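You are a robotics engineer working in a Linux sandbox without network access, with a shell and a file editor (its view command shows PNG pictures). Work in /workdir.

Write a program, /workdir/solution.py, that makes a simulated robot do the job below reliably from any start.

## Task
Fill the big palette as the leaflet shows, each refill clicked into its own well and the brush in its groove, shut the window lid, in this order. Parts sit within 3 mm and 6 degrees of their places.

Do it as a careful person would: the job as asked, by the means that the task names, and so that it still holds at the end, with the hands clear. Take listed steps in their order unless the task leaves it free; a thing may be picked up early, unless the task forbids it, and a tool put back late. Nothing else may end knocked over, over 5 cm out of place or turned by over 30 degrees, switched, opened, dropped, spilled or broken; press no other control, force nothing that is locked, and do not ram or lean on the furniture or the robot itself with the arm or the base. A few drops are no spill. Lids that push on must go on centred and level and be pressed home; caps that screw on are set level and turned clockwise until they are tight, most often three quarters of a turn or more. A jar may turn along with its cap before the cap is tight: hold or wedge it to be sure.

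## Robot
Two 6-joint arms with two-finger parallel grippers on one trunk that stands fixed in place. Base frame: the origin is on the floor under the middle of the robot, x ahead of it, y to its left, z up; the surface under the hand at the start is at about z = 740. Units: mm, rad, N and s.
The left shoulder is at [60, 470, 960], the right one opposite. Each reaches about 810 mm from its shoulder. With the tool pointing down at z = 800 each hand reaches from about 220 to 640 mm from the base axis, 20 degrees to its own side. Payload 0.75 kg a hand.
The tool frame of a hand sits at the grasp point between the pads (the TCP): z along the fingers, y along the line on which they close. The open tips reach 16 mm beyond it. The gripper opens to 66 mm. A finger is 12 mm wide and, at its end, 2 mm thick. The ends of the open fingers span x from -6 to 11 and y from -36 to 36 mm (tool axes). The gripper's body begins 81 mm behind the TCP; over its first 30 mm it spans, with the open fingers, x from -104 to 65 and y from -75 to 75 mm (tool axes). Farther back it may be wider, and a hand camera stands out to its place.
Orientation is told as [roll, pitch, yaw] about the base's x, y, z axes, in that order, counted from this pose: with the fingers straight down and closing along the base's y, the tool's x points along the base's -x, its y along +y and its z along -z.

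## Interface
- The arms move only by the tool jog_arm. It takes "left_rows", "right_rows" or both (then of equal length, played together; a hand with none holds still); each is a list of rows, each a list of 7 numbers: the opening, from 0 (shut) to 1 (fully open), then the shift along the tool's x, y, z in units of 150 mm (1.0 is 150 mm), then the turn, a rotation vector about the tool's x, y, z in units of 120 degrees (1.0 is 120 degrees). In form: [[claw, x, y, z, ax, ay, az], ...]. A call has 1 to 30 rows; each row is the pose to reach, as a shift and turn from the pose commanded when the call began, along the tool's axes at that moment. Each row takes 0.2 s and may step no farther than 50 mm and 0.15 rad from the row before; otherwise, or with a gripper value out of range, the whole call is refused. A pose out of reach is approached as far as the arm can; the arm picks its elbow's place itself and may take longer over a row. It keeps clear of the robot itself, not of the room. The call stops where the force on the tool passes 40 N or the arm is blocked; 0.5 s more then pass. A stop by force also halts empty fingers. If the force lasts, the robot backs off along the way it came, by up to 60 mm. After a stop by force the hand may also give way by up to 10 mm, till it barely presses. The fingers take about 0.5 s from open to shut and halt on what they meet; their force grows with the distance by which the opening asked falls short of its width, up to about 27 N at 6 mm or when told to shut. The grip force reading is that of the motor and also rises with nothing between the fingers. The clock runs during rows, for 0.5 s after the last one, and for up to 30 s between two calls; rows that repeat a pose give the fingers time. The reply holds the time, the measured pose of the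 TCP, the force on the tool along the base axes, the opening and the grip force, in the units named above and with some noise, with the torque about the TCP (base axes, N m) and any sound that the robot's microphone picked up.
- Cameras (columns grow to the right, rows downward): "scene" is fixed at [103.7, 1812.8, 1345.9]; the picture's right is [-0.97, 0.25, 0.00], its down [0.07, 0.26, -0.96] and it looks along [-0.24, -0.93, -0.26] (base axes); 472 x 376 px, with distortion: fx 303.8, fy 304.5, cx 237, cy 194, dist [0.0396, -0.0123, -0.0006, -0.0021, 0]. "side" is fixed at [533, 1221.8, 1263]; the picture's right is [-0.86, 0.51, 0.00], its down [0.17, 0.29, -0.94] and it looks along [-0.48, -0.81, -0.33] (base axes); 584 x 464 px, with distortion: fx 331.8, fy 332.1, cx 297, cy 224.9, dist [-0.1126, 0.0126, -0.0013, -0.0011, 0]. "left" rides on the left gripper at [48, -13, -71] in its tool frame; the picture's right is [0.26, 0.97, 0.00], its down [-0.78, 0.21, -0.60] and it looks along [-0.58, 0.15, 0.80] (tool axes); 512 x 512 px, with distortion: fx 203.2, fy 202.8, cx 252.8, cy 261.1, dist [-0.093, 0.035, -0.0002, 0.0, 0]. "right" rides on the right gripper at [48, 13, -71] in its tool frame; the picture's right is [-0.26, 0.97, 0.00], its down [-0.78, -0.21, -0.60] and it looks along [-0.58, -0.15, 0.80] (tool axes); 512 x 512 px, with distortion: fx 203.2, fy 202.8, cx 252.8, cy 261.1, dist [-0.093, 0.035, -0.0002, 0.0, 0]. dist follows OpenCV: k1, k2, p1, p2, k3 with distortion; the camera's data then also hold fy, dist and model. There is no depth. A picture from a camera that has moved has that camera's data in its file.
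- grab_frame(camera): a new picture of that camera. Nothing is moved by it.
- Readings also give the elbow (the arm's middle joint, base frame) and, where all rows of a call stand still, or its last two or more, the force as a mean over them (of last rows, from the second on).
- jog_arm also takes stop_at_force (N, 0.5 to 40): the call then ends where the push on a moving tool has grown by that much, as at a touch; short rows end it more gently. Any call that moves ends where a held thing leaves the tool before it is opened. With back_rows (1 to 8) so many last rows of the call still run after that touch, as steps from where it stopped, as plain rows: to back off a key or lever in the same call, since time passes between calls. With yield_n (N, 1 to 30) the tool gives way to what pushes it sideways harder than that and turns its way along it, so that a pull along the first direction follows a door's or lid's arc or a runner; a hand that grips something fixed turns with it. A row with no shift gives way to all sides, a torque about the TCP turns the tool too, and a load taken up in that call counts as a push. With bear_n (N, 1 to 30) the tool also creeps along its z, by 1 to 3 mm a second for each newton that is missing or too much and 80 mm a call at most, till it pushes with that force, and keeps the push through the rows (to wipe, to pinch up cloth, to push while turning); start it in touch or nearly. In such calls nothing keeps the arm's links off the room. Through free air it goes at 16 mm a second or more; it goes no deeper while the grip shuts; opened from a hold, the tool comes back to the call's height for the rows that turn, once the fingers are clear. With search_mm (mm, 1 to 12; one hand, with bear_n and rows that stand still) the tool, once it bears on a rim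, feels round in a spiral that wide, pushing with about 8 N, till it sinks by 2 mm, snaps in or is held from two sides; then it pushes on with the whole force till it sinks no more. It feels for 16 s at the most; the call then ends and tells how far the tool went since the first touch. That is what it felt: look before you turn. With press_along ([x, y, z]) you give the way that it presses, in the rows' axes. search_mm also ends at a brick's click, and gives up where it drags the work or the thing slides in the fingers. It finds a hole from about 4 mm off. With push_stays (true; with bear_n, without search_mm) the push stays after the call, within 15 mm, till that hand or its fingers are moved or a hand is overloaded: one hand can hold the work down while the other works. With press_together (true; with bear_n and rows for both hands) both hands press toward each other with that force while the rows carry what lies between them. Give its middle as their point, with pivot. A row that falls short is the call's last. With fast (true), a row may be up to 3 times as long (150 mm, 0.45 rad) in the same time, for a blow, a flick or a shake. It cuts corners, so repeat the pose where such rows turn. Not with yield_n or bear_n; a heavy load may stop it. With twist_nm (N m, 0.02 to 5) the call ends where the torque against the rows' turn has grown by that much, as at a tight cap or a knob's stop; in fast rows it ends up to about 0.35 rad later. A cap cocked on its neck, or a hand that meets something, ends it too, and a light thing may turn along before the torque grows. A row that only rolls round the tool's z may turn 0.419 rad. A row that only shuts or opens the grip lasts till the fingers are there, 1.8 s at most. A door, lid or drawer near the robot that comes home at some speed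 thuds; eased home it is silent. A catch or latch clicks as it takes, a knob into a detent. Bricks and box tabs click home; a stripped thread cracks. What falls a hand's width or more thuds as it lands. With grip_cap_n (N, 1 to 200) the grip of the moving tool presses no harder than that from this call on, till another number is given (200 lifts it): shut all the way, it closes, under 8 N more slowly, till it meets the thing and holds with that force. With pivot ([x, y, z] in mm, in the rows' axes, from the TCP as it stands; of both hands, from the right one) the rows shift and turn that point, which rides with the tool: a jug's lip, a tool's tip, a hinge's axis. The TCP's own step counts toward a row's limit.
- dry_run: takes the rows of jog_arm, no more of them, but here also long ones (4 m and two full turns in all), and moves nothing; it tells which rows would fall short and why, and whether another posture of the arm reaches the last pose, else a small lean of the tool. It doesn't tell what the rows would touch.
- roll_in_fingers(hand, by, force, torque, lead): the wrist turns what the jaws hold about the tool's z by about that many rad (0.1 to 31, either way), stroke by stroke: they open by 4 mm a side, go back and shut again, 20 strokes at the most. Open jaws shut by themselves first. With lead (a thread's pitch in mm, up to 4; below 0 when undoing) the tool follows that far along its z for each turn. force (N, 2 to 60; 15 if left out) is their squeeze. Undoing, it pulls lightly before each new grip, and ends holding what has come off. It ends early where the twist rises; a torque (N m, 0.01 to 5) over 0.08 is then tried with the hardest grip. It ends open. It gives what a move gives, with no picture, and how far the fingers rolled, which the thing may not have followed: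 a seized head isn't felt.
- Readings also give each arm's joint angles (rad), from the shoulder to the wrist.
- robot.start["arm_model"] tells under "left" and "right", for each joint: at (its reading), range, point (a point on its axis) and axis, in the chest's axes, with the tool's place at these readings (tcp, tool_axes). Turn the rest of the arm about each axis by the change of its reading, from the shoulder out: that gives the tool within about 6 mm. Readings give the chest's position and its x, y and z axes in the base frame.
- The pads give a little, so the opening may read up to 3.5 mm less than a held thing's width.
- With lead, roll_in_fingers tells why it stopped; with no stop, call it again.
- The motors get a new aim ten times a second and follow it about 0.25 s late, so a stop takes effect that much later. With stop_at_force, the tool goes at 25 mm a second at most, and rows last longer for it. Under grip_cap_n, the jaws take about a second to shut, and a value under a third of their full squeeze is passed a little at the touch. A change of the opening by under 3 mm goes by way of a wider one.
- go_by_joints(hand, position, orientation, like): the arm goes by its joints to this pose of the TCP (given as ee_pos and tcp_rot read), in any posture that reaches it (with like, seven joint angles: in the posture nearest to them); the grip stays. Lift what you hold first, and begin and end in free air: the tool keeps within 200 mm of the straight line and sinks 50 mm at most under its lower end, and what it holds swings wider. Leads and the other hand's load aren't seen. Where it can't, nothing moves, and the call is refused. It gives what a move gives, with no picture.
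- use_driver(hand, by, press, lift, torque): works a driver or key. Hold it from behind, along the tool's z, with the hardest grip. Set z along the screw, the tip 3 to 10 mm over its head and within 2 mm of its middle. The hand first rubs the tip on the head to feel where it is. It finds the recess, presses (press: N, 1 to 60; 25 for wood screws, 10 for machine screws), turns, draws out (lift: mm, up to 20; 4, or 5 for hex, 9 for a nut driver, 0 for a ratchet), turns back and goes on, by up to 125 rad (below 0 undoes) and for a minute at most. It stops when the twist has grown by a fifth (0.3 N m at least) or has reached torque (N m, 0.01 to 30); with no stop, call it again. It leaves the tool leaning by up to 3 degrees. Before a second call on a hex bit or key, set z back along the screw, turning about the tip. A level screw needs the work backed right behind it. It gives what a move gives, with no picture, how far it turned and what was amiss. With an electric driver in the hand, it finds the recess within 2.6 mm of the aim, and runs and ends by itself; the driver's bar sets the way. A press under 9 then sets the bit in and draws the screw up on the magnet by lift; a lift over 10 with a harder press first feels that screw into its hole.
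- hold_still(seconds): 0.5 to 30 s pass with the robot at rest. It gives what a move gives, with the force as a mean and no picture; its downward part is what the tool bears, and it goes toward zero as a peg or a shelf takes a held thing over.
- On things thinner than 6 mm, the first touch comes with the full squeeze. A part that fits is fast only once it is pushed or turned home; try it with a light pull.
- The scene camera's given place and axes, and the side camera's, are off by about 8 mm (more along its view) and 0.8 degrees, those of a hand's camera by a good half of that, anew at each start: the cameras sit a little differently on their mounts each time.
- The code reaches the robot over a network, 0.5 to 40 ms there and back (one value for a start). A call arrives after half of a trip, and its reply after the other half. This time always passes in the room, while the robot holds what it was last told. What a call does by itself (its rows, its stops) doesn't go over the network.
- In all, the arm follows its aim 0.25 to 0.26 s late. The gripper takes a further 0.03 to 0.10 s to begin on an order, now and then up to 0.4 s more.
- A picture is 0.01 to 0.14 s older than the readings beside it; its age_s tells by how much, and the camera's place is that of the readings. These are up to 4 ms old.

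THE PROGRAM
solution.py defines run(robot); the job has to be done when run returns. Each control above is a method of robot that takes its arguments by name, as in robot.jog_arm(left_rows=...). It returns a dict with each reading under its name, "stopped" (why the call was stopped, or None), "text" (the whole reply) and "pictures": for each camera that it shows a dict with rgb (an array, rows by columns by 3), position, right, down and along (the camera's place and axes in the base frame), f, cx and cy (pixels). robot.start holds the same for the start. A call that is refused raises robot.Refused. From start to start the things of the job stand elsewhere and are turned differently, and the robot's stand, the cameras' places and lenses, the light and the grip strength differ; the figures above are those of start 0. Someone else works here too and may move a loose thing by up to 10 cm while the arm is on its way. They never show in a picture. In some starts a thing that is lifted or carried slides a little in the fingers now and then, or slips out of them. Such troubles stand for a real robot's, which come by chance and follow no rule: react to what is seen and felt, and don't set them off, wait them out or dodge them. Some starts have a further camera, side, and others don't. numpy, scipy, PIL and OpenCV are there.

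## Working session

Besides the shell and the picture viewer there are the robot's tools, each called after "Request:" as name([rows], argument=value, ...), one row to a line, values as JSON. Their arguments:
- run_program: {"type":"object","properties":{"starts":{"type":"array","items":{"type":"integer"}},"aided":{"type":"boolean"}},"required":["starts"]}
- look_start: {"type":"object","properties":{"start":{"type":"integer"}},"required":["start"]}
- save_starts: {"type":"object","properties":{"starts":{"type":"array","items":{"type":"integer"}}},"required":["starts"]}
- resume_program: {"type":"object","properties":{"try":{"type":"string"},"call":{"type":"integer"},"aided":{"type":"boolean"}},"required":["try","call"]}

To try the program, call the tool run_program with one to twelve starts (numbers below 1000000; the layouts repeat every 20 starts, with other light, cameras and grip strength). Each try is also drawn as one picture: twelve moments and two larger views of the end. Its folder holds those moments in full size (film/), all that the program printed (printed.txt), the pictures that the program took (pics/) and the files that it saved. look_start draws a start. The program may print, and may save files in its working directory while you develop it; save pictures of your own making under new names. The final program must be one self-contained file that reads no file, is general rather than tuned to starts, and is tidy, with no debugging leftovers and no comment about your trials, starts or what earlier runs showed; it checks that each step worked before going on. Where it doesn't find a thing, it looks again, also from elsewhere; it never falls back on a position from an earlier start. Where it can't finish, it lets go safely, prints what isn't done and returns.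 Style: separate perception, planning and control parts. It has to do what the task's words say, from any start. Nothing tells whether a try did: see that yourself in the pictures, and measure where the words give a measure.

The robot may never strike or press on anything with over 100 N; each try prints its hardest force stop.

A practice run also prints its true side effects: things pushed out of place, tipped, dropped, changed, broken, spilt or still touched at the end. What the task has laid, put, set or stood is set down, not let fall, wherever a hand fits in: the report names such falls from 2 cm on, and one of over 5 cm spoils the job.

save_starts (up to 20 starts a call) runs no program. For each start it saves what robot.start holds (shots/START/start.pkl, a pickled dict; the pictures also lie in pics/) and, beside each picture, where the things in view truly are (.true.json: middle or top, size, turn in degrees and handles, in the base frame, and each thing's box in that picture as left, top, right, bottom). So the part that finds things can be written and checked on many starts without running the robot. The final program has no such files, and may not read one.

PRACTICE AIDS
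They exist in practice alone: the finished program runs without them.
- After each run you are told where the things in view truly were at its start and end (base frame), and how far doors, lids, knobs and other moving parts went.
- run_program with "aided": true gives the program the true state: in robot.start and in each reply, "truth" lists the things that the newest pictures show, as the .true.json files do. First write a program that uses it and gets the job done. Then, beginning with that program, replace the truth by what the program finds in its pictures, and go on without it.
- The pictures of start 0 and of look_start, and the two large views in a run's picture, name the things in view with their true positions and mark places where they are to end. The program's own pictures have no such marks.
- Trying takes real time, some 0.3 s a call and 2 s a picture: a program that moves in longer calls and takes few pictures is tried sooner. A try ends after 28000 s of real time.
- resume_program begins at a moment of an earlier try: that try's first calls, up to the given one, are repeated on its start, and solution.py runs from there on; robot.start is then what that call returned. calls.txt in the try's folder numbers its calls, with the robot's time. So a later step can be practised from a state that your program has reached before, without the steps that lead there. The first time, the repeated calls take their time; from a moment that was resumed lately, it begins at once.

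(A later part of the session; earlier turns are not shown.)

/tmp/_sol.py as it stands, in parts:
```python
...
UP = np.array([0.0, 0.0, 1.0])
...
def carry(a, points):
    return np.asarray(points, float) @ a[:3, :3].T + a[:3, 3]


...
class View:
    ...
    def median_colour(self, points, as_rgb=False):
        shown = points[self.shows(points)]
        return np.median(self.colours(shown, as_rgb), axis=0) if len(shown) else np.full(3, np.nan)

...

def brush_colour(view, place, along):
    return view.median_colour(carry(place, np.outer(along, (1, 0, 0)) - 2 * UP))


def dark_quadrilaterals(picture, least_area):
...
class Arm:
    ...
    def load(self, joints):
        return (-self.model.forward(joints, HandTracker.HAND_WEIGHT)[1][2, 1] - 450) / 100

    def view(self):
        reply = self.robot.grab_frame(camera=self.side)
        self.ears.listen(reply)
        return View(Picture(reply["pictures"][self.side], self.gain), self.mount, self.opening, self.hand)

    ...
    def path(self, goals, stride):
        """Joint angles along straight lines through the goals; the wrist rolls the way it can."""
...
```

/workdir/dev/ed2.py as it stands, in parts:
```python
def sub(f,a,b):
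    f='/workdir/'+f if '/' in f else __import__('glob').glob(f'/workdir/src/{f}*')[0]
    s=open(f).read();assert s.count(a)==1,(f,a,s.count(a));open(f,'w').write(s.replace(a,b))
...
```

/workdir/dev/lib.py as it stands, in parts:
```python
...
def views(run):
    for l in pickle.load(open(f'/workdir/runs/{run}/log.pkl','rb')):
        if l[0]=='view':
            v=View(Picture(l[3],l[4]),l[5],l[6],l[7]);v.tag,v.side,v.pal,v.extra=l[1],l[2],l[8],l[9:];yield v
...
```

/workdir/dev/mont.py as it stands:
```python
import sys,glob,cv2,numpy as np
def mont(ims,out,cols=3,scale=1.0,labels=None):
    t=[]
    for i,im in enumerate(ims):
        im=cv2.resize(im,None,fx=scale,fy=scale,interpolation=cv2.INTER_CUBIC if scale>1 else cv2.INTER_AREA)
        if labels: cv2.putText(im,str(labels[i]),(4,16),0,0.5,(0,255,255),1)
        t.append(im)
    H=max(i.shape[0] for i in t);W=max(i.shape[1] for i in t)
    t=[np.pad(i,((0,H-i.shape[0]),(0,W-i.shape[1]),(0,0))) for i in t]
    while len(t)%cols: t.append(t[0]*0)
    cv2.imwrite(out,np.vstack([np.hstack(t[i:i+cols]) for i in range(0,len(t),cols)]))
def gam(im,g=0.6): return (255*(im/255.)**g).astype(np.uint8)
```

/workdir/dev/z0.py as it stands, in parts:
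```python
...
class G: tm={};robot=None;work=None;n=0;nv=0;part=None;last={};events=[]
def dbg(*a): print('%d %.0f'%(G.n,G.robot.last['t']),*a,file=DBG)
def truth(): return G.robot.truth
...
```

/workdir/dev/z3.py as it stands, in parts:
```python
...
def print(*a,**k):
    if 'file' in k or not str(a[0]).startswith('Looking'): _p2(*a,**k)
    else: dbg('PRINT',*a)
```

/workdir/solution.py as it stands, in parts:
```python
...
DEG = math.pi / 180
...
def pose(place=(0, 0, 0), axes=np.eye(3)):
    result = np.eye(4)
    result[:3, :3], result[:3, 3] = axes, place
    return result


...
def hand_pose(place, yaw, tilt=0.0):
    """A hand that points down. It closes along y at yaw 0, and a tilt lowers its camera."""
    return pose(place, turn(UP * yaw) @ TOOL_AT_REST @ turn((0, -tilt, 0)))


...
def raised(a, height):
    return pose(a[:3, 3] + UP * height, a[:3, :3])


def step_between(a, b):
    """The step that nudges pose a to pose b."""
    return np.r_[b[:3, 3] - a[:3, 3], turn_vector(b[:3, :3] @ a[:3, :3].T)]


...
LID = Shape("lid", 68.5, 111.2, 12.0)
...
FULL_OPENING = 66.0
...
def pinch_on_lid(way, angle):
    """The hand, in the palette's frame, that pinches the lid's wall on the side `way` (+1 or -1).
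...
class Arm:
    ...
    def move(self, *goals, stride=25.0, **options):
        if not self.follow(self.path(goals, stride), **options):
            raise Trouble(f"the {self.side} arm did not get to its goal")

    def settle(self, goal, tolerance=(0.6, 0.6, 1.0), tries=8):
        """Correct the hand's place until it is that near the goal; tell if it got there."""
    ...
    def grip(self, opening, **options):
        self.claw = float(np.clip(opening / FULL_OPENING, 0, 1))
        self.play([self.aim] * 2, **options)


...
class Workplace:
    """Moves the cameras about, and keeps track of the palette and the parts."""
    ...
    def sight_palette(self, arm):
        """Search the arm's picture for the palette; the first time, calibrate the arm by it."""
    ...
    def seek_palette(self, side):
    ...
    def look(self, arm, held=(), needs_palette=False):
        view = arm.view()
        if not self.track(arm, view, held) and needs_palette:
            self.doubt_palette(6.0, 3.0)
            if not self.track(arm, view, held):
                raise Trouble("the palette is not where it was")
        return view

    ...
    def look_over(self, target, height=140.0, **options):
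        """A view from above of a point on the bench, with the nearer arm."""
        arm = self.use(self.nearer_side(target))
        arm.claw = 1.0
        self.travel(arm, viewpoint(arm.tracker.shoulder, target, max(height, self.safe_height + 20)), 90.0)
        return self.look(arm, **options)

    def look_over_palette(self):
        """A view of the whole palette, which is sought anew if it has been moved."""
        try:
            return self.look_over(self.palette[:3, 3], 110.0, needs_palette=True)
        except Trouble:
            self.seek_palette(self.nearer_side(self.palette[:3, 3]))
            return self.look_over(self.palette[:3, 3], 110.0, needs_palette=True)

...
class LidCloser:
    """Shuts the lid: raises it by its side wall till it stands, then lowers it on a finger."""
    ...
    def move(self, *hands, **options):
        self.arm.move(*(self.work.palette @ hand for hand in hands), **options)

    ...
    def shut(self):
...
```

View /workdir/v/a.png

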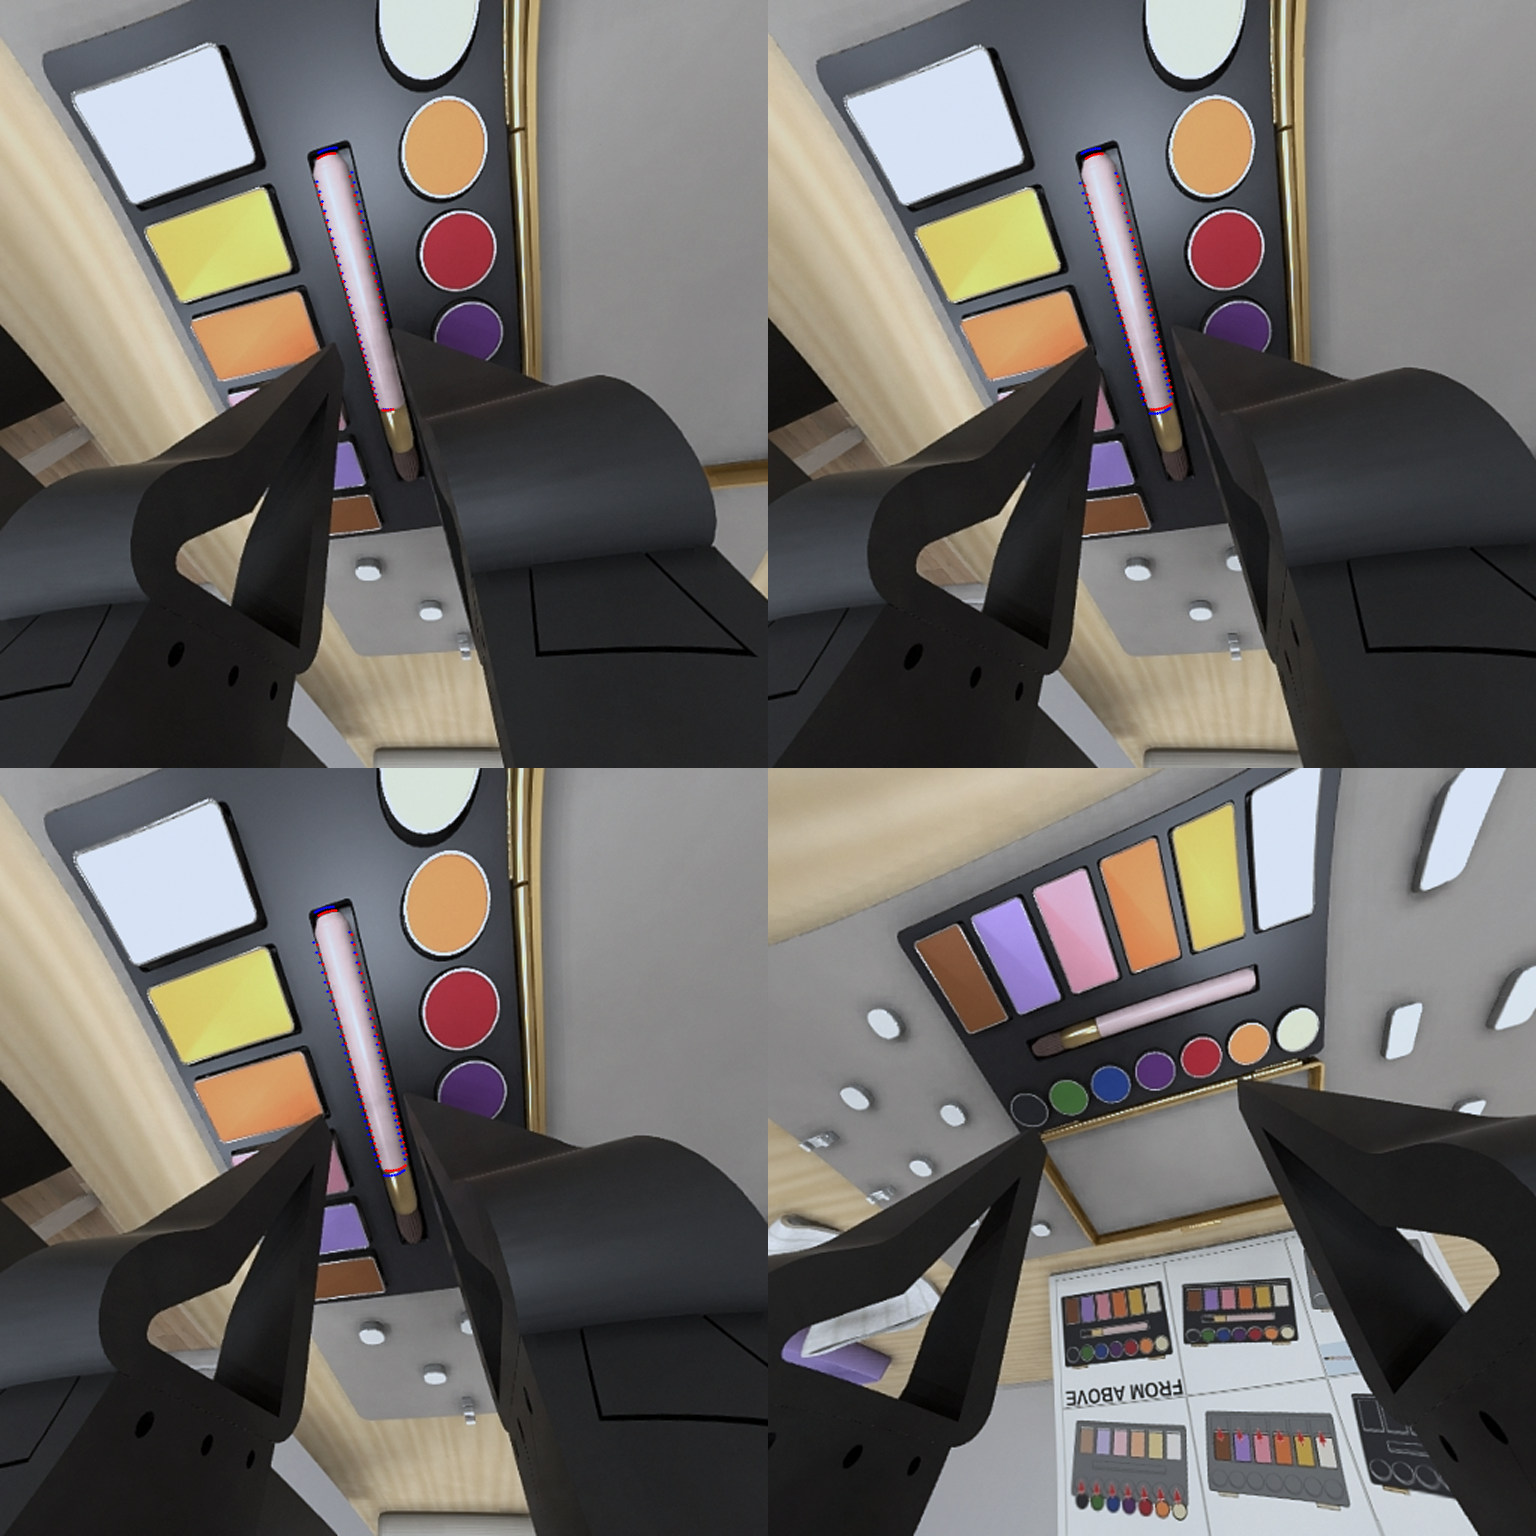

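```bash
cd /workdir/dev && cat lib.py && cat > g1.py <<'E'
from lib import *
import sys,glob,os
np.set_printoptions(precision=1,suppress=True,linewidth=200)
for run in sorted(os.path.basename(p) for a in sys.argv[1:] for p in glob.glob('/workdir/runs/'+a)):
    L=pickle.load(open(f'/workdir/runs/{run}/log.pkl','rb'))
    V=list(views(run))
    for l in L:
        if l[0]=='fit' and l[2]=='brush':
            v=V[l[1]];out=[]
            for a in(-0.9,-0.45,0,0.45,0.9):
                P=carry(l[6],np.outer(np.arange(-60,15,3),(1,0,0))+6*np.array([0,math.sin(a),math.cos(a)-1]))
                out.append(v.median_colour(P))
            out=np.array(out)
            print(run,l[1],'old',brush_colour(v,l[6],np.arange(-60,15,3)),'red',out[:,1],'yel',out[:,2])
E
python g1.py '026_*'
```

```text
import glob,sys,pickle,time
sys.path.insert(0,'/workdir/dev')
_src=''.join(open(f).read() for f in sorted(glob.glob('/workdir/src/*.py')))
open('/tmp/_sol.py','w').write(_src)
sys.path.insert(0,'/tmp')
from _sol import *
import _sol
from mont import mont,gam
np.set_printoptions(precision=2, suppress=True, linewidth=200)
def bgr(pic): return (np.clip(cv2.cvtColor(pic.lab,cv2.COLOR_Lab2BGR),0,1)**0.7*255).astype(np.uint8)
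def draw(pic,pts,s=2,im=None,col=(0,0,255)):
    if im is None: im=cv2.resize(bgr(pic),None,fx=s,fy=s,interpolation=cv2.INTER_CUBIC)
    for u in pic.project(pts[pic.shows(pts)]): cv2.circle(im,tuple((((u+.5)*s-.5)*16).astype(int)),13,col,-1,cv2.LINE_AA,4)
    return im
def views(run):
    for l in pickle.load(open(f'/workdir/runs/{run}/log.pkl','rb')):
        if l[0]=='view':
            v=View(Picture(l[3],l[4]),l[5],l[6],l[7]);v.tag,v.side,v.pal,v.extra=l[1],l[2],l[8],l[9:];yield v
def im8(v): return (np.clip(v.picture.rgb[...,::-1],0,1)*255).astype(np.uint8)
LAY=dict(pearl=(70,232),gold=(-20,165),copper=(160,232),rose=(160,165),lilac=(-20,232),bronze=(70,165),ivory=(70,-212),peach=(104,-152),cherry=(138,-212),plum=(-32,-152),navy=(2,-212),moss=(172,-152),charcoal=(36,-152))
def nearest(p):
    k=min(LAY,key=lambda k:np.linalg.norm(p[:2]-LAY[k]));return k,np.r_[p[:2]-LAY[k],p[2]-7]
026_start100 46 old [81.9  8.3 -4. ] red [6.3 8.3 8.3 8.3 8.2] yel [-1.1 -2.5 -3.9 -4.  -2.5]
026_start100 47 old [94.9  7.8 -5.5] red [8.  9.  7.8 9.4 9.2] yel [-3.1 -3.4 -5.5 -3.3 -0.4]
026_start100 48 old [98.4  8.3 -5.7] red [7.9 9.1 8.4 9.1 7.8] yel [-5.6 -4.5 -5.5 -3.6 -1.4]
026_start101 46 old [81.4  8.3 -3.5] red [7.  8.3 8.4 8.7 8.4] yel [-0.1 -1.8 -3.3 -3.3 -2.2]
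026_start101 47 old [73.3  6.8 -3.8] red [7.6 8.4 7.1 8.3 8.7] yel [-2.1 -2.7 -3.8 -1.8  0. ]
026_start101 48 old [81.2  7.6 -3.9] red [7.1 8.1 7.6 8.1 6.4] yel [-3.1 -3.3 -3.9 -2.2 -0.8]
026_start102 46 old [90.4  9.  -5.5] red [7.3 9.3 9.1 9.1 9.2] yel [-1.5 -3.7 -5.  -5.6 -4.2]
026_start102 47 old [83.1  7.4 -5.9] red [8.  8.3 7.5 8.6 8.6] yel [-3.2 -3.9 -5.4 -3.2 -1.2]
026_start102 48 old [91.2  8.4 -6.1] red [7.9 9.2 8.4 8.8 7.6] yel [-4.6 -5.1 -6.1 -4.1 -2.2]
026_start103 47 old [84.8  6.9 -4.3] red [5.9 7.2 7.  7.2 6.9] yel [-0.8 -2.9 -4.2 -4.4 -3. ]
026_start103 48 old [73.5  5.6 -4.3] red [6.6 7.  5.4 6.6 6.7] yel [-2.6 -3.5 -3.9 -2.4 -0.5]
026_start103 49 old [92.4  6.9 -5.1] red [6.5 7.3 6.7 7.2 5.9] yel [-4.5 -4.8 -4.9 -3.3 -1.5]
026_start104 46 old [73.3  7.8 -3.8] red [6.5 7.9 7.6 7.8 7.9] yel [-0.4 -2.1 -3.6 -3.8 -2.5]
026_start104 47 old [82.4  7.2 -4.6] red [7.5 8.1 7.2 8.  8.5] yel [-2.5 -3.2 -4.  -2.2  0.1]
026_start104 48 old [80.   7.4 -4.5] red [6.7 8.1 7.4 7.7 6.9] yel [-4.  -3.7 -4.8 -2.5 -0.9]
026_start105 46 old [71.4  7.2 -3.4] red [5.2 7.3 7.4 7.3 7.4] yel [-0.7 -2.3 -3.3 -3.3 -2.2]
026_start105 47 old [84.4  4.7 -5.6] red [7.1 7.3 4.1 8.1 7.9] yel [-2.8 -3.6 -6.  -2.6 -0.5]
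026_start105 48 old [86.9  1.8 -6.8] red [6.8 7.2 1.4 7.9 7.2] yel [-4.4 -4.3 -7.2 -3.  -1.5]
026_start105 50 old [86.5  2.1 -6.9] red [6.9 7.3 1.5 7.6 7.1] yel [-4.4 -4.4 -7.  -3.  -1.5]
026_start105 52 old [89.7 -0.6 -8.9] red [ 6.8  4.7 -0.5  7.6  7.3] yel [-4.5 -5.8 -9.4 -3.7 -1.6]
026_start105 55 old [85.7  3.1 -6.3] red [6.7 7.5 2.8 7.8 6.7] yel [-4.3 -4.  -6.5 -2.9 -1.5]
026_start107 56 old [74.2  7.7 -2.8] red [6.2 7.9 7.7 8.1 7.7] yel [ 0.5 -1.4 -2.6 -3.2 -1.5]
026_start107 57 old [81.8  7.1 -3.4] red [6.9 8.1 7.3 8.  8. ] yel [-1.6 -2.1 -3.3 -1.5  0.5]
026_start107 58 old [82.1  7.6 -3.3] red [6.6 8.  7.4 7.8 6.8] yel [-2.4 -2.9 -3.4 -1.7 -0.5]
026_start108 49 old [80.8  7.8 -3.6] red [6.8 8.  7.8 8.1 8.2] yel [-0.1 -2.3 -3.4 -3.8 -2.6]
026_start108 50 old [80.1  6.4 -4.4] red [7.4 8.  6.2 7.7 7.7] yel [-2.4 -3.3 -4.2 -2.2 -0.6]
026_start108 51 old [88.   7.6 -4.9] red [6.9 8.  7.5 7.8 6.6] yel [-4.  -4.1 -5.2 -3.4 -1.3]
026_start115 48 old [78.2  8.4 -4.2] red [7.  8.6 8.4 8.3 8.4] yel [-0.6 -2.2 -4.2 -4.2 -2.5]
026_start115 49 old [74.1  6.8 -4.3] red [7.7 7.6 6.6 7.9 7.7] yel [-2.7 -2.9 -4.2 -2.6 -0.1]
026_start115 50 old [90.4  8.5 -5.2] red [8.  9.  8.3 8.7 7.1] yel [-3.8 -4.6 -5.1 -3.  -1.5]
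026_start117 56 old [80.2  7.7 -4.2] red [6.4 7.8 7.6 8.  8. ] yel [-0.5 -2.  -3.7 -4.  -2.8]
026_start117 57 old [83.2  7.  -4.4] red [6.7 7.9 6.8 8.  7.9] yel [-3.3 -3.3 -4.3 -2.8 -0.1]
026_start117 58 old [86.4  7.2 -4.7] red [6.4 8.1 7.3 7.7 6.6] yel [-4.1 -4.1 -4.7 -3.  -1.3]
026_start119 47 old [79.4  7.9 -5.2] red [6.3 7.9 7.9 7.9 7.8] yel [-1.3 -3.3 -5.  -4.7 -3.6]
026_start119 48 old [80.3  7.  -5.1] red [6.8 7.9 7.  7.8 8.1] yel [-3.2 -3.9 -5.3 -3.1 -0.8]
026_start119 49 old [75.1  7.1 -4.9] red [6.5 7.6 7.2 7.1 5.9] yel [-3.7 -4.3 -4.9 -3.3 -1.5]
026_start137 56 old [71.8  7.1 -3.1] red [6.1 7.2 7.  7.3 7. ] yel [-0.1 -1.6 -3.2 -3.4 -1.8]
026_start137 57 old [77.5  6.5 -3.8] red [7.2 7.6 6.5 7.3 7.7] yel [-2.8 -3.1 -4.4 -1.8 -0.2]
026_start137 58 old [89.2  7.8 -5.1] red [7.1 8.1 7.5 8.  6.9] yel [-3.9 -4.3 -5.1 -2.9 -1.3]
```

```bash
cd /workdir && ls runs/026_start105 runs/026_start105/film | head -40; cat dev/ed2.py; for r in runs/026_*; do echo $r $(grep -h "look#.* lower" $r/dbg.txt | sed 's/.*\] *\([0-9]* [0-9]* \[.*\)/\1/'); done; cat dev/f5.py
```

```text
runs/026_start105:
calls.txt
dbg.txt
film
film.png
log.pkl
pics
printed.txt
solution.py

runs/026_start105/film:
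00_0s.png
01_26s.png
02_67s.png
03_94s.png
04_122s.png
05_153s.png
06_212s.png
07_264s.png
08_330s.png
09_408s.png
10_569s.png
11_663s.png
def sub(f,a,b):
    f='/workdir/'+f if '/' in f else __import__('glob').glob(f'/workdir/src/{f}*')[0]
    s=open(f).read();assert s.count(a)==1,(f,a,s.count(a));open(f,'w').write(s.replace(a,b))
def between(f,a,b,new):
    f='/workdir/'+f if '/' in f else __import__('glob').glob(f'/workdir/src/{f}*')[0]
    s=open(f).read();i=s.index(a);j=s.index(b,i) if b else len(s);open(f,'w').write(s[:i]+new+s[j:])
runs/026_start100 340 480 [ 7.1 4.1 -0. 0. -0.1 1.6]
runs/026_start101 320 475 [ 6.3 4.2 -0.2 -0.1 -0. 1.6]
runs/026_start102 376 484 [ 9.5 5.1 -0.3 -0.1 -0.1 2.5]
runs/026_start103 343 478 [ 4.3 2.9 -0.1 0. -0.1 1. ]
runs/026_start104 357 483 [ 3.2 2.4 -0. 0.1 -0. 1. ]
runs/026_start105 411 480 [10.2 7.4 -0.3 -0.1 -0.2 2.5]
runs/026_start107 350 482 [ 1.2 1.7 -0.3 -0.1 -0.1 0.3]
runs/026_start108 379 478 [1.2 0.6 0.4 0.3 0.1 0.1]
runs/026_start115 332 480 [ 5. 2.6 0.2 0.2 -0. 1. ]
runs/026_start117 368 478 [ 1.7 1.5 -0. 0. -0. 0.2]
runs/026_start119 339 492 [ 3.5 3.5 -0.6 -0.2 -0.1 1.2]
runs/026_start137 326 487 [ 2. 2.2 -0.2 -0.1 -0.1 0.3]
from lib import *
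import _sol
def cases():
    for d in sorted(glob.glob('/workdir/runs/02[235]_*')):
        run=d.split('/')[-1]
        for i,l in enumerate(l for l in pickle.load(open(d+'/log.pkl','rb')) if l[0]=='view'):
            if l[1]=='look_over' and 'brush' in l[9] and (l[10] is None or (l[10]=='brush' and run[:3]!='022')):
                T=l[9];P=level_pose(*T['pal']['centre'],(T['pal']['yaw']+90)*DEG)@pose((-2,0,2))
                b=l[8]@inverse(P)@level_pose(*np.add(T['brush']['centre'],(0,0,6)),T['brush']['yaw']*DEG)
                v=View(Picture(l[3],l[4]),l[5],l[6],l[7])
                if v.shows(carry(b,[(x,0,0) for x in range(-70,50,5)])).all() and gap_between(b,v.camera)<1.3*v.eye[2]: yield run,i,l[3:8],b,l[10]
if __name__=='__main__':
    import os
    if not os.path.exists('/tmp/bc.pkl'): pickle.dump(list(cases()),open('/tmp/bc.pkl','wb'))
    n=0;C=pickle.load(open('/tmp/bc.pkl','rb'));miss=[]
    for run,i,l,b,cur in C:
        v=View(Picture(l[0],l[1]),*l[2:]);f=find_brush(v)
        if not f: miss.append(f'{run[1:3]}_{run[9:]}:{i}')
        elif gap_between(f[0].place,b)>5: print(run,i,(f[0].place-b)[:3,3])
    print(len(C),miss)
```

View /workdir/runs/026_start105/film.png

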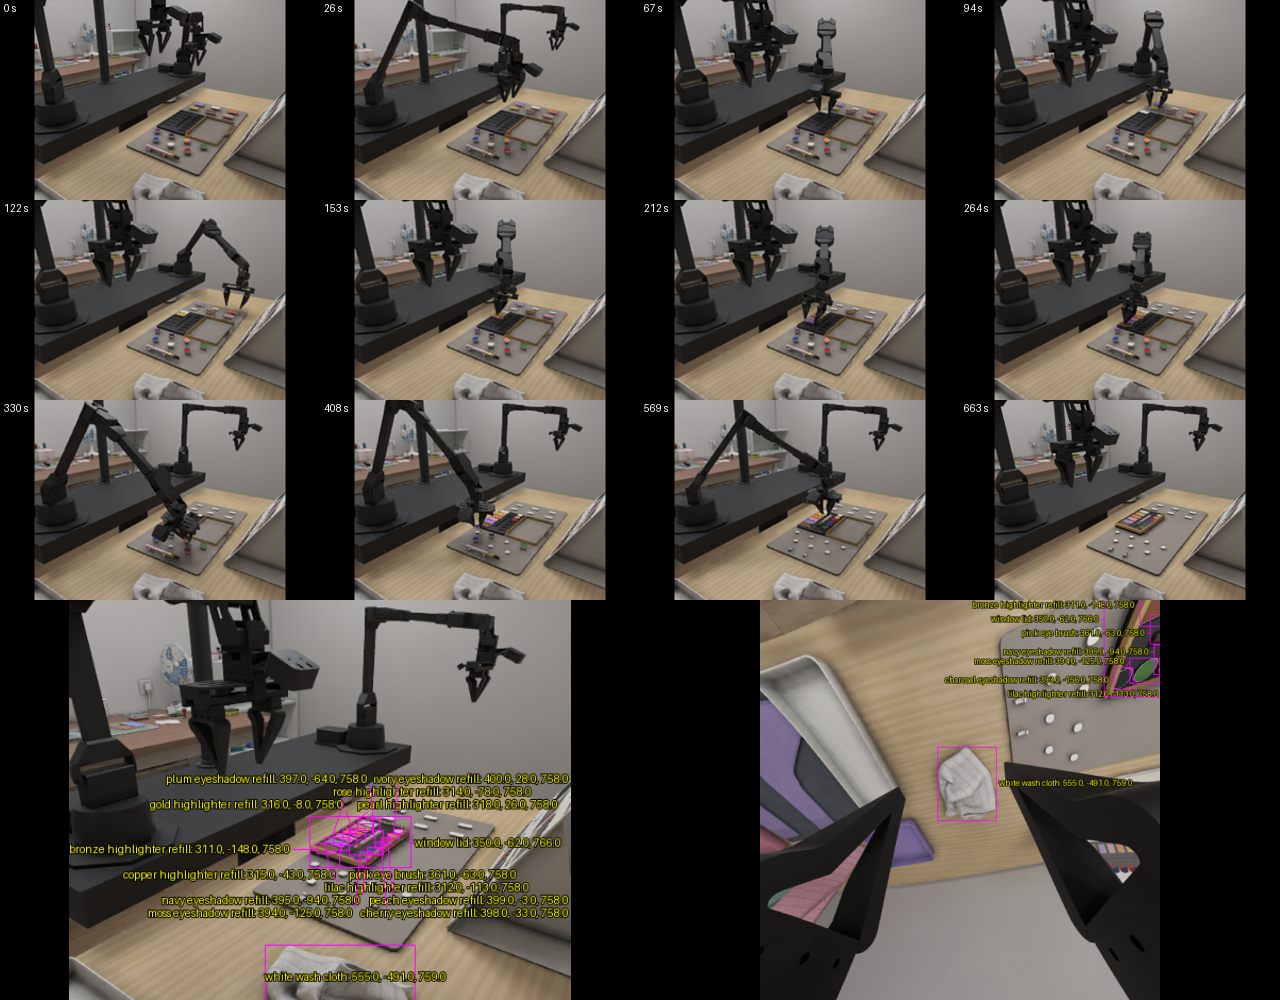

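```bash
cd /workdir && tail -32 runs/026_start105/calls.txt | cut -c1-220; python - <<'E'
import pickle,numpy as np
for r in ('105','108','102'):
    L=pickle.load(open(f'/workdir/runs/026_start{r}/log.pkl','rb'))
    C=[l for l in L if l[0]=='call']
    print(r)
    for l in C[-19:-9]:
        d=l[3];s='right' if 'right_rows' in l[2] else 'left'
        print(s,len(l[2][s+'_rows']),{k:v for k,v in l[2].items() if 'rows' not in k},d['t'],d[s+'_ee_pos'],d[s+'_wrist_force'],d[s+'_grip_width'],d[s+'_grasp_force'])
E
```

```text
434 590.0 s grab_frame
435 597.3 s jog_arm
436 597.3 s grab_frame
437 602.6 s jog_arm
438 602.6 s grab_frame
439 604.5 s jog_arm
440 604.6 s grab_frame
441 606.8 s jog_arm
442 606.9 s grab_frame
443 609.2 s jog_arm
444 610.1 s jog_arm
445 611.5 s jog_arm
446 612.5 s jog_arm
447 614.7 s jog_arm
448 618.9 s jog_arm
449 623.1 s jog_arm
450 624.2 s jog_arm
451 625.8 s jog_arm
452 629.3 s jog_arm
453 632.4 s jog_arm
454 632.4 s grab_frame
455 634.9 s jog_arm
456 639.7 s jog_arm
457 642.0 s jog_arm
458 645.5 s jog_arm
459 649.0 s jog_arm
460 651.5 s jog_arm
461 653.3 s jog_arm
462 658.0 s jog_arm
463 658.1 s grab_frame
464 659.6 s jog_arm
465 662.9 s jog_arm
105
right 4 {} 611.5 [522.9, -169.3, 767.6] [-6.8, -5.4, 3.3] 23.8 0.2
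right 2 {} 612.5 [523.5, -171.2, 768.6] [-1.9, -1.7, -0.8] 23.8 0.0
right 2 {'grip_cap_n': 8.0} 614.7 [523.2, -170.9, 768.9] [-6.4, -5.7, -0.7] 2.8 13.0
right 17 {} 618.9 [492.1, -173.6, 838.6] [9.1, 7.4, -6.6] 2.8 12.8
right 17 {} 623.1 [423.6, -170.2, 871.4] [4.3, 0.3, 4.0] 2.8 12.8
right 2 {} 624.2 [418.3, -164.6, 869.7] [0.7, -1.4, 3.0] 19.8 0.0
right 5 {} 625.8 [387.3, -165.5, 886.7] [4.1, 6.3, -5.3] 19.8 0.0
right 14 {} 629.3 [390.7, -227.4, 900.6] [0.4, 0.7, -5.5] 19.8 0.0
right 12 {} 632.4 [420.1, -203.8, 892.6] [-6.9, -1.9, 0.5] 65.5 0.1
right 8 {} 634.9 [406.6, -180.4, 849.3] [-5.6, -3.8, 2.0] 65.5 0.0
108
right 7 {} 556.5 [469.7, -271.7, 791.7] [-7.3, -3.9, 3.5] 24.1 0.1
right 2 {} 557.6 [469.2, -270.8, 779.0] [0.6, 0.3, 2.9] 24.1 0.1
right 4 {} 559.0 [468.7, -271.3, 768.7] [-5.9, -3.2, 4.9] 24.1 0.1
right 2 {'grip_cap_n': 8.0} 561.4 [470.6, -270.1, 769.2] [-2.3, -0.4, 0.2] 2.7 9.1
right 25 {} 567.4 [438.0, -271.6, 840.7] [7.4, 5.0, -4.9] 2.9 9.0
right 15 {} 571.2 [363.8, -269.3, 865.9] [3.9, 1.1, 3.2] 2.9 9.3
right 2 {} 573.2 [363.8, -269.4, 866.0] [0.6, 0.4, 1.9] 19.7 0.1
right 5 {} 574.9 [334.7, -270.0, 883.8] [4.7, 4.8, -6.7] 19.7 0.1
right 19 {} 579.4 [340.1, -327.0, 901.8] [-0.8, 0.6, -4.9] 19.7 0.0
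right 12 {} 582.5 [374.1, -303.7, 897.2] [-7.5, -0.4, 0.2] 65.6 0.0
102
right 4 {} 555.9 [466.5, -166.1, 770.6] [-7.3, -5.2, 3.0] 23.7 0.1
right 2 {} 556.8 [466.4, -167.4, 769.7] [5.8, 4.1, -0.9] 23.7 0.1
right 2 {'grip_cap_n': 8.0} 558.8 [465.6, -168.2, 768.9] [1.5, 1.6, -0.9] 3.0 11.6
right 13 {} 562.1 [432.8, -168.4, 836.9] [7.8, 7.6, -6.7] 3.0 11.3
right 13 {} 565.5 [360.1, -169.1, 863.6] [2.9, -0.3, 3.0] 3.0 11.8
right 2 {} 566.6 [356.5, -165.7, 863.6] [-0.4, -1.8, 2.3] 19.5 0.0
right 5 {} 568.2 [327.9, -165.5, 882.8] [3.2, 5.1, -5.3] 19.5 0.1
right 12 {} 571.3 [336.5, -223.3, 902.8] [-1.1, 0.8, -5.3] 19.5 0.1
right 12 {} 574.3 [368.7, -202.6, 893.9] [-0.4, 1.0, 3.7] 65.7 0.1
right 8 {} 576.8 [355.8, -177.8, 850.2] [-6.1, -5.0, 3.0] 65.7 0.0
```

```bash
cd /workdir && cp -r src dev/src_v4 && cd dev && python - <<'E'
from ed2 import *
sub('50','''def brush_colour(view, place, along):
    return view.median_colour(carry(place, np.outer(along, (1, 0, 0)) - 2 * UP))
''','''def brush_colour(view, place, along):
    """The colour of a stretch of the brush, from three lines, since one of them may glare."""
    return view.median_colour(carry(place, list(product(along, (-3, 0, 3), (-2,)))))
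''')
E
python g1.py '026_start105' | cut -c1-50; python f5.py; ls; cat z2.py 2>/dev/null | head -40
```

```text
026_start105 46 old [66.6  7.3 -2.6] red [5.2 7.3 
026_start105 47 old [77.2  7.1 -3.5] red [7.1 7.3 
026_start105 48 old [78.8  7.5 -3.9] red [6.8 7.2 
026_start105 50 old [78.6  7.5 -3.9] red [6.9 7.3 
026_start105 52 old [82.3  6.6 -4.5] red [ 6.8  4.
026_start105 55 old [77.1  7.5 -3.6] red [6.7 7.5 
77 []
a1.py
a10.py
a2.py
a3.py
a4.py
a5.py
a6.py
a7.py
a8.py
a9.py
b1.py
b2.py
b3.py
b4.py
b5.py
b6.py
b7.py
b8.py
base.py
c1.py
c2.py
c3.py
c4.py
c5.py
c6.py
c6b.py
c7.py
c8.py
c9.py
d1.py
d2.py
d3.py
d4.py
d5.py
e1.py
e2.py
e3.py
ed.py
ed2.py
f1.py
f2.py
f3.py
f4.py
f5.py
fing.py
g1.py
geo.py
kin.py
lib.py
mont.py
replay.py
src_v1
src_v2
src_v3
src_v4
sumd.py
sumr.py
x0.py
x1.py
x2.py
y0.py
y1.py
z0.py
z1.py
z2.py
z3.py
@harness
def run(robot):
    work=Workplace(robot)
    for side in [side for side, arm in work.arms.items() if not work.sight_palette(arm)]: work.seek_palette(side)
    work.look_over(carry(work.palette,(60,-190,0)));work.look_over_palette()
    LidCloser(work).shut()
    work.look_over(work.palette[:3,3],110)
```

```bash
cd /workdir && cat > dev/z4.py <<'E'
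CAP=8.0
def stand_up(self):
        work, arm, pinch = self.work, self.arm, pinch_on_lid(self.way, math.pi)
        arm.claw = 24 / FULL_OPENING
        self.move(hand_pose((75, self.way * 90, 45), 0, 10 * DEG))
        work.look(arm, needs_palette=True)
        self.move(raised(pinch, 22))
        self.move(raised(pinch, 10))
        self.move(pinch, stride=5.0)
        arm.settle(work.palette @ pinch, (2.0, 1.0, 1.0), tries=5)
        arm.grip(0, grip_cap_n=CAP)
        work.safe_height = 2 * LID.half_x + 25
        def note(a):
            T=truth();g=work.palette@pinch_on_lid(self.way,a)
            dbg('ARC %.0f'%(a/DEG),'lid',T['lid'].get('now'),'pal',T['pal']['centre'],T['pal']['yaw'],T['pal']['tilt'],'miss',step_between(g,arm.hand)/U,G.robot.last[arm.side+'_grasp_force'],arm.opening)
        note(math.pi)
        for angles in np.array_split(np.linspace(math.pi, self.UPRIGHT, 25)[1:], 6):
            self.move(*(pinch_on_lid(self.way, angle) for angle in angles), free=False)
            note(angles[-1])
        arm.grip(20);note(angles[-1])
        arm.move(arm.hand @ pose((0, 0, -35)), free=False, stride=10.0);note(angles[-1])
        raise SystemError
LidCloser.stand_up=stand_up
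@harness
def run(robot):
    work=Workplace(robot)
    for side in [side for side, arm in work.arms.items() if not work.sight_palette(arm)]: work.seek_palette(side)
    work.look_over(carry(work.palette,(60,-190,0)));work.look_over_palette()
    try: LidCloser(work).shut()
    except SystemError: pass
E
cat src/*.py dev/z0.py dev/z4.py > solution.py
```

```text
(no output)
```

Request:
run_program(starts=[105,102,100,108], aided=true)

```text
start 105: the program ran to its end; ended at 44 s after 23 calls; force stops 0; side effects: none; picture: runs/027_start105/film.png
truly, at the start (base frame, mm): pink eye brush middle [425.0, -330.0, 761.0], turned 0.0 degrees; pearl highlighter refill middle [425.0, 172.0, 759.0], turned -90.0 degrees; gold highlighter refill middle [335.0, 105.0, 759.0], turned -90.0 degrees; copper highlighter refill middle [515.0, 172.0, 759.0], turned -90.0 degrees; rose highlighter refill middle [515.0, 105.0, 759.0], turned -90.0 degrees; lilac highlighter refill middle [335.0, 172.0, 759.0], turned -90.0 degrees; bronze highlighter refill middle [425.0, 105.0, 759.0], turned -90.0 degrees; ivory eyeshadow refill middle [425.0, -272.0, 759.0], turned 90.0 degrees; peach eyeshadow refill middle [459.0, -212.0, 759.0], turned 90.0 degrees; cherry eyeshadow refill middle [493.0, -272.0, 759.0], turned 90.0 degrees; plum eyeshadow refill middle [323.0, -212.0, 759.0], turned 90.0 degrees; navy eyeshadow refill middle [357.0, -272.0, 759.0], turned 90.0 degrees; moss eyeshadow refill middle [527.0, -212.0, 759.0], turned 90.0 degrees; charcoal eyeshadow refill middle [391.0, -212.0, 759.0], turned 90.0 degrees; window lid middle [495.0, -60.0, 750.0], turned to 180.0 degrees (shut 0.0, open 180.0); big refill palette middle [357.0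, -60.0, 754.0], turned -90.0 degrees
truly, at the end (base frame, mm): pink eye brush middle [425.0, -330.0, 761.0], turned 0.0 degrees; pearl highlighter refill middle [425.0, 172.0, 759.0], turned -90.0 degrees; gold highlighter refill middle [335.0, 105.0, 759.0], turned -90.0 degrees; copper highlighter refill middle [515.0, 172.0, 759.0], turned -90.0 degrees; rose highlighter refill middle [515.0, 105.0, 759.0], turned -90.0 degrees; lilac highlighter refill middle [335.0, 172.0, 759.0], turned -90.0 degrees; bronze highlighter refill middle [425.0, 105.0, 759.0], turned -90.0 degrees; ivory eyeshadow refill middle [425.0, -272.0, 759.0], turned 90.0 degrees; peach eyeshadow refill middle [459.0, -212.0, 759.0], turned 90.0 degrees; cherry eyeshadow refill middle [493.0, -272.0, 759.0], turned 90.0 degrees; plum eyeshadow refill middle [323.0, -212.0, 759.0], turned 90.0 degrees; navy eyeshadow refill middle [357.0, -272.0, 759.0], turned 90.0 degrees; moss eyeshadow refill middle [527.0, -212.0, 759.0], turned 90.0 degrees; charcoal eyeshadow refill middle [391.0, -212.0, 759.0], turned 90.0 degrees; window lid middle [430.0, -65.0, 827.0], turned to 98.1 degrees (shut 0.0, open 180.0); big refill palette middle [345.0, -59.0, 754.0], turned -94.0 degrees
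truly, parts that move: window lid turns from 0 (shut) to 180 (open) degrees: 180 at the start, 98.1 to 180 on the way, 98.1 at the end
calls 23 sim 44.1 real 96 cpu 14 {'grab_frame': 11, 'jog_arm': 42} ['moved pal']

start 102: the program ran to its end; ended at 43 s after 23 calls; force stops 0; side effects: none; picture: runs/027_start102/film.png
truly, at the start (base frame, mm): pink eye brush middle [375.0, -330.0, 761.0], turned 0.0 degrees; pearl highlighter refill middle [375.0, 172.0, 759.0], turned -90.0 degrees; gold highlighter refill middle [285.0, 105.0, 759.0], turned -90.0 degrees; copper highlighter refill middle [465.0, 172.0, 759.0], turned -90.0 degrees; rose highlighter refill middle [465.0, 105.0, 759.0], turned -90.0 degrees; lilac highlighter refill middle [285.0, 172.0, 759.0], turned -90.0 degrees; bronze highlighter refill middle [375.0, 105.0, 759.0], turned -90.0 degrees; ivory eyeshadow refill middle [375.0, -272.0, 759.0], turned 90.0 degrees; peach eyeshadow refill middle [409.0, -212.0, 759.0], turned 90.0 degrees; cherry eyeshadow refill middle [443.0, -272.0, 759.0], turned 90.0 degrees; plum eyeshadow refill middle [273.0, -212.0, 759.0], turned 90.0 degrees; navy eyeshadow refill middle [307.0, -272.0, 759.0], turned 90.0 degrees; moss eyeshadow refill middle [477.0, -212.0, 759.0], turned 90.0 degrees; charcoal eyeshadow refill middle [341.0, -212.0, 759.0], turned 90.0 degrees; window lid middle [445.0, -60.0, 750.0], turned to 180.0 degrees (shut 0.0, open 180.0); big refill palette middle [307.0, -60.0, 754.0], turned -90.0 degrees
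truly, at the end (base frame, mm): pink eye brush middle [375.0, -330.0, 761.0], turned 0.0 degrees; pearl highlighter refill middle [375.0, 172.0, 759.0], turned -90.0 degrees; gold highlighter refill middle [285.0, 105.0, 759.0], turned -90.0 degrees; copper highlighter refill middle [465.0, 172.0, 759.0], turned -90.0 degrees; rose highlighter refill middle [465.0, 105.0, 759.0], turned -90.0 degrees; lilac highlighter refill middle [285.0, 172.0, 759.0], turned -90.0 degrees; bronze highlighter refill middle [375.0, 105.0, 759.0], turned -90.0 degrees; ivory eyeshadow refill middle [375.0, -272.0, 759.0], turned 90.0 degrees; peach eyeshadow refill middle [409.0, -212.0, 759.0], turned 90.0 degrees; cherry eyeshadow refill middle [443.0, -272.0, 759.0], turned 90.0 degrees; plum eyeshadow refill middle [273.0, -212.0, 759.0], turned 90.0 degrees; navy eyeshadow refill middle [307.0, -272.0, 759.0], turned 90.0 degrees; moss eyeshadow refill middle [477.0, -212.0, 759.0], turned 90.0 degrees; charcoal eyeshadow refill middle [341.0, -212.0, 759.0], turned 90.0 degrees; window lid middle [381.0, -65.0, 828.0], turned to 94.1 degrees (shut 0.0, open 180.0); big refill palette middle [301.0, -61.0, 754.0], turned -93.0 degrees
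truly, parts that move: window lid turns from 0 (shut) to 180 (open) degrees: 180 at the start, 94.1 to 180 on the way, 94.1 at the end
calls 23 sim 42.6 real 92 cpu 13 {'grab_frame': 11, 'jog_arm': 39} ['moved pal']

start 100: the program ran to its end; ended at 43 s after 24 calls; force stops 0; side effects: none; picture: runs/027_start100/film.png
truly, at the start (base frame, mm): pink eye brush middle [375.0, -330.0, 761.0], turned 0.0 degrees; pearl highlighter refill middle [375.0, 172.0, 759.0], turned -90.0 degrees; gold highlighter refill middle [285.0, 105.0, 759.0], turned -90.0 degrees; copper highlighter refill middle [465.0, 172.0, 759.0], turned -90.0 degrees; rose highlighter refill middle [465.0, 105.0, 759.0], turned -90.0 degrees; lilac highlighter refill middle [285.0, 172.0, 759.0], turned -90.0 degrees; bronze highlighter refill middle [375.0, 105.0, 759.0], turned -90.0 degrees; ivory eyeshadow refill middle [375.0, -272.0, 759.0], turned 90.0 degrees; peach eyeshadow refill middle [409.0, -212.0, 759.0], turned 90.0 degrees; cherry eyeshadow refill middle [443.0, -272.0, 759.0], turned 90.0 degrees; plum eyeshadow refill middle [273.0, -212.0, 759.0], turned 90.0 degrees; navy eyeshadow refill middle [307.0, -272.0, 759.0], turned 90.0 degrees; moss eyeshadow refill middle [477.0, -212.0, 759.0], turned 90.0 degrees; charcoal eyeshadow refill middle [341.0, -212.0, 759.0], turned 90.0 degrees; window lid middle [445.0, -60.0, 750.0], turned to 180.0 degrees (shut 0.0, open 180.0); big refill palette middle [307.0, -60.0, 754.0], turned -90.0 degrees
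truly, at the end (base frame, mm): pink eye brush middle [375.0, -330.0, 761.0], turned 0.0 degrees; pearl highlighter refill middle [375.0, 172.0, 759.0], turned -90.0 degrees; gold highlighter refill middle [285.0, 105.0, 759.0], turned -90.0 degrees; copper highlighter refill middle [465.0, 172.0, 759.0], turned -90.0 degrees; rose highlighter refill middle [465.0, 105.0, 759.0], turned -90.0 degrees; lilac highlighter refill middle [285.0, 172.0, 759.0], turned -90.0 degrees; bronze highlighter refill middle [375.0, 105.0, 759.0], turned -90.0 degrees; ivory eyeshadow refill middle [375.0, -272.0, 759.0], turned 90.0 degrees; peach eyeshadow refill middle [409.0, -212.0, 759.0], turned 90.0 degrees; cherry eyeshadow refill middle [443.0, -272.0, 759.0], turned 90.0 degrees; plum eyeshadow refill middle [273.0, -212.0, 759.0], turned 90.0 degrees; navy eyeshadow refill middle [307.0, -272.0, 759.0], turned 90.0 degrees; moss eyeshadow refill middle [477.0, -212.0, 759.0], turned 90.0 degrees; charcoal eyeshadow refill middle [341.0, -212.0, 759.0], turned 90.0 degrees; window lid middle [382.0, -65.0, 827.0], turned to 98.1 degrees (shut 0.0, open 180.0); big refill palette middle [297.0, -60.0, 754.0], turned -94.0 degrees
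truly, parts that move: window lid turns from 0 (shut) to 180 (open) degrees: 180 at the start, 98.1 to 180 on the way, 98.1 at the end
calls 24 sim 42.9 real 93 cpu 13 {'grab_frame': 11, 'jog_arm': 38} ['moved pal']

start 108: the program ran to its end; ended at 46 s after 24 calls; force stops 0; side effects: none; picture: runs/027_start108/film.png
truly, at the start (base frame, mm): pink eye brush middle [375.0, -430.0, 761.0], turned 0.0 degrees; pearl highlighter refill middle [375.0, 72.0, 759.0], turned -90.0 degrees; gold highlighter refill middle [285.0, 5.0, 759.0], turned -90.0 degrees; copper highlighter refill middle [465.0, 72.0, 759.0], turned -90.0 degrees; rose highlighter refill middle [465.0, 5.0, 759.0], turned -90.0 degrees; lilac highlighter refill middle [285.0, 72.0, 759.0], turned -90.0 degrees; bronze highlighter refill middle [375.0, 5.0, 759.0], turned -90.0 degrees; ivory eyeshadow refill middle [375.0, -372.0, 759.0], turned 90.0 degrees; peach eyeshadow refill middle [409.0, -312.0, 759.0], turned 90.0 degrees; cherry eyeshadow refill middle [443.0, -372.0, 759.0], turned 90.0 degrees; plum eyeshadow refill middle [273.0, -312.0, 759.0], turned 90.0 degrees; navy eyeshadow refill middle [307.0, -372.0, 759.0], turned 90.0 degrees; moss eyeshadow refill middle [477.0, -312.0, 759.0], turned 90.0 degrees; charcoal eyeshadow refill middle [341.0, -312.0, 759.0], turned 90.0 degrees; window lid middle [445.0, -160.0, 750.0], turned to 180.0 degrees (shut 0.0, open 180.0); big refill palette middle [307.0, -160.0, 754.0], turned -90.0 degrees
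truly, at the end (base frame, mm): pink eye brush middle [375.0, -430.0, 761.0], turned 0.0 degrees; pearl highlighter refill middle [375.0, 72.0, 759.0], turned -90.0 degrees; gold highlighter refill middle [285.0, 5.0, 759.0], turned -90.0 degrees; copper highlighter refill middle [465.0, 72.0, 759.0], turned -90.0 degrees; rose highlighter refill middle [465.0, 5.0, 759.0], turned -90.0 degrees; lilac highlighter refill middle [285.0, 72.0, 759.0], turned -90.0 degrees; bronze highlighter refill middle [375.0, 5.0, 759.0], turned -90.0 degrees; ivory eyeshadow refill middle [375.0, -372.0, 759.0], turned 90.0 degrees; peach eyeshadow refill middle [409.0, -312.0, 759.0], turned 90.0 degrees; cherry eyeshadow refill middle [443.0, -372.0, 759.0], turned 90.0 degrees; plum eyeshadow refill middle [273.0, -312.0, 759.0], turned 90.0 degrees; navy eyeshadow refill middle [307.0, -372.0, 759.0], turned 90.0 degrees; moss eyeshadow refill middle [477.0, -312.0, 759.0], turned 90.0 degrees; charcoal eyeshadow refill middle [341.0, -312.0, 759.0], turned 90.0 degrees; window lid middle [380.0, -164.0, 828.0], turned to 90.8 degrees (shut 0.0, open 180.0); big refill palette middle [304.0, -162.0, 754.0], turned -92.0 degrees
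truly, parts that move: window lid turns from 0 (shut) to 180 (open) degrees: 180 at the start, 90.8 to 180 on the way, 90.8 at the end
calls 24 sim 46.1 real 101 cpu 14 {'grab_frame': 11, 'jog_arm': 45} []
```

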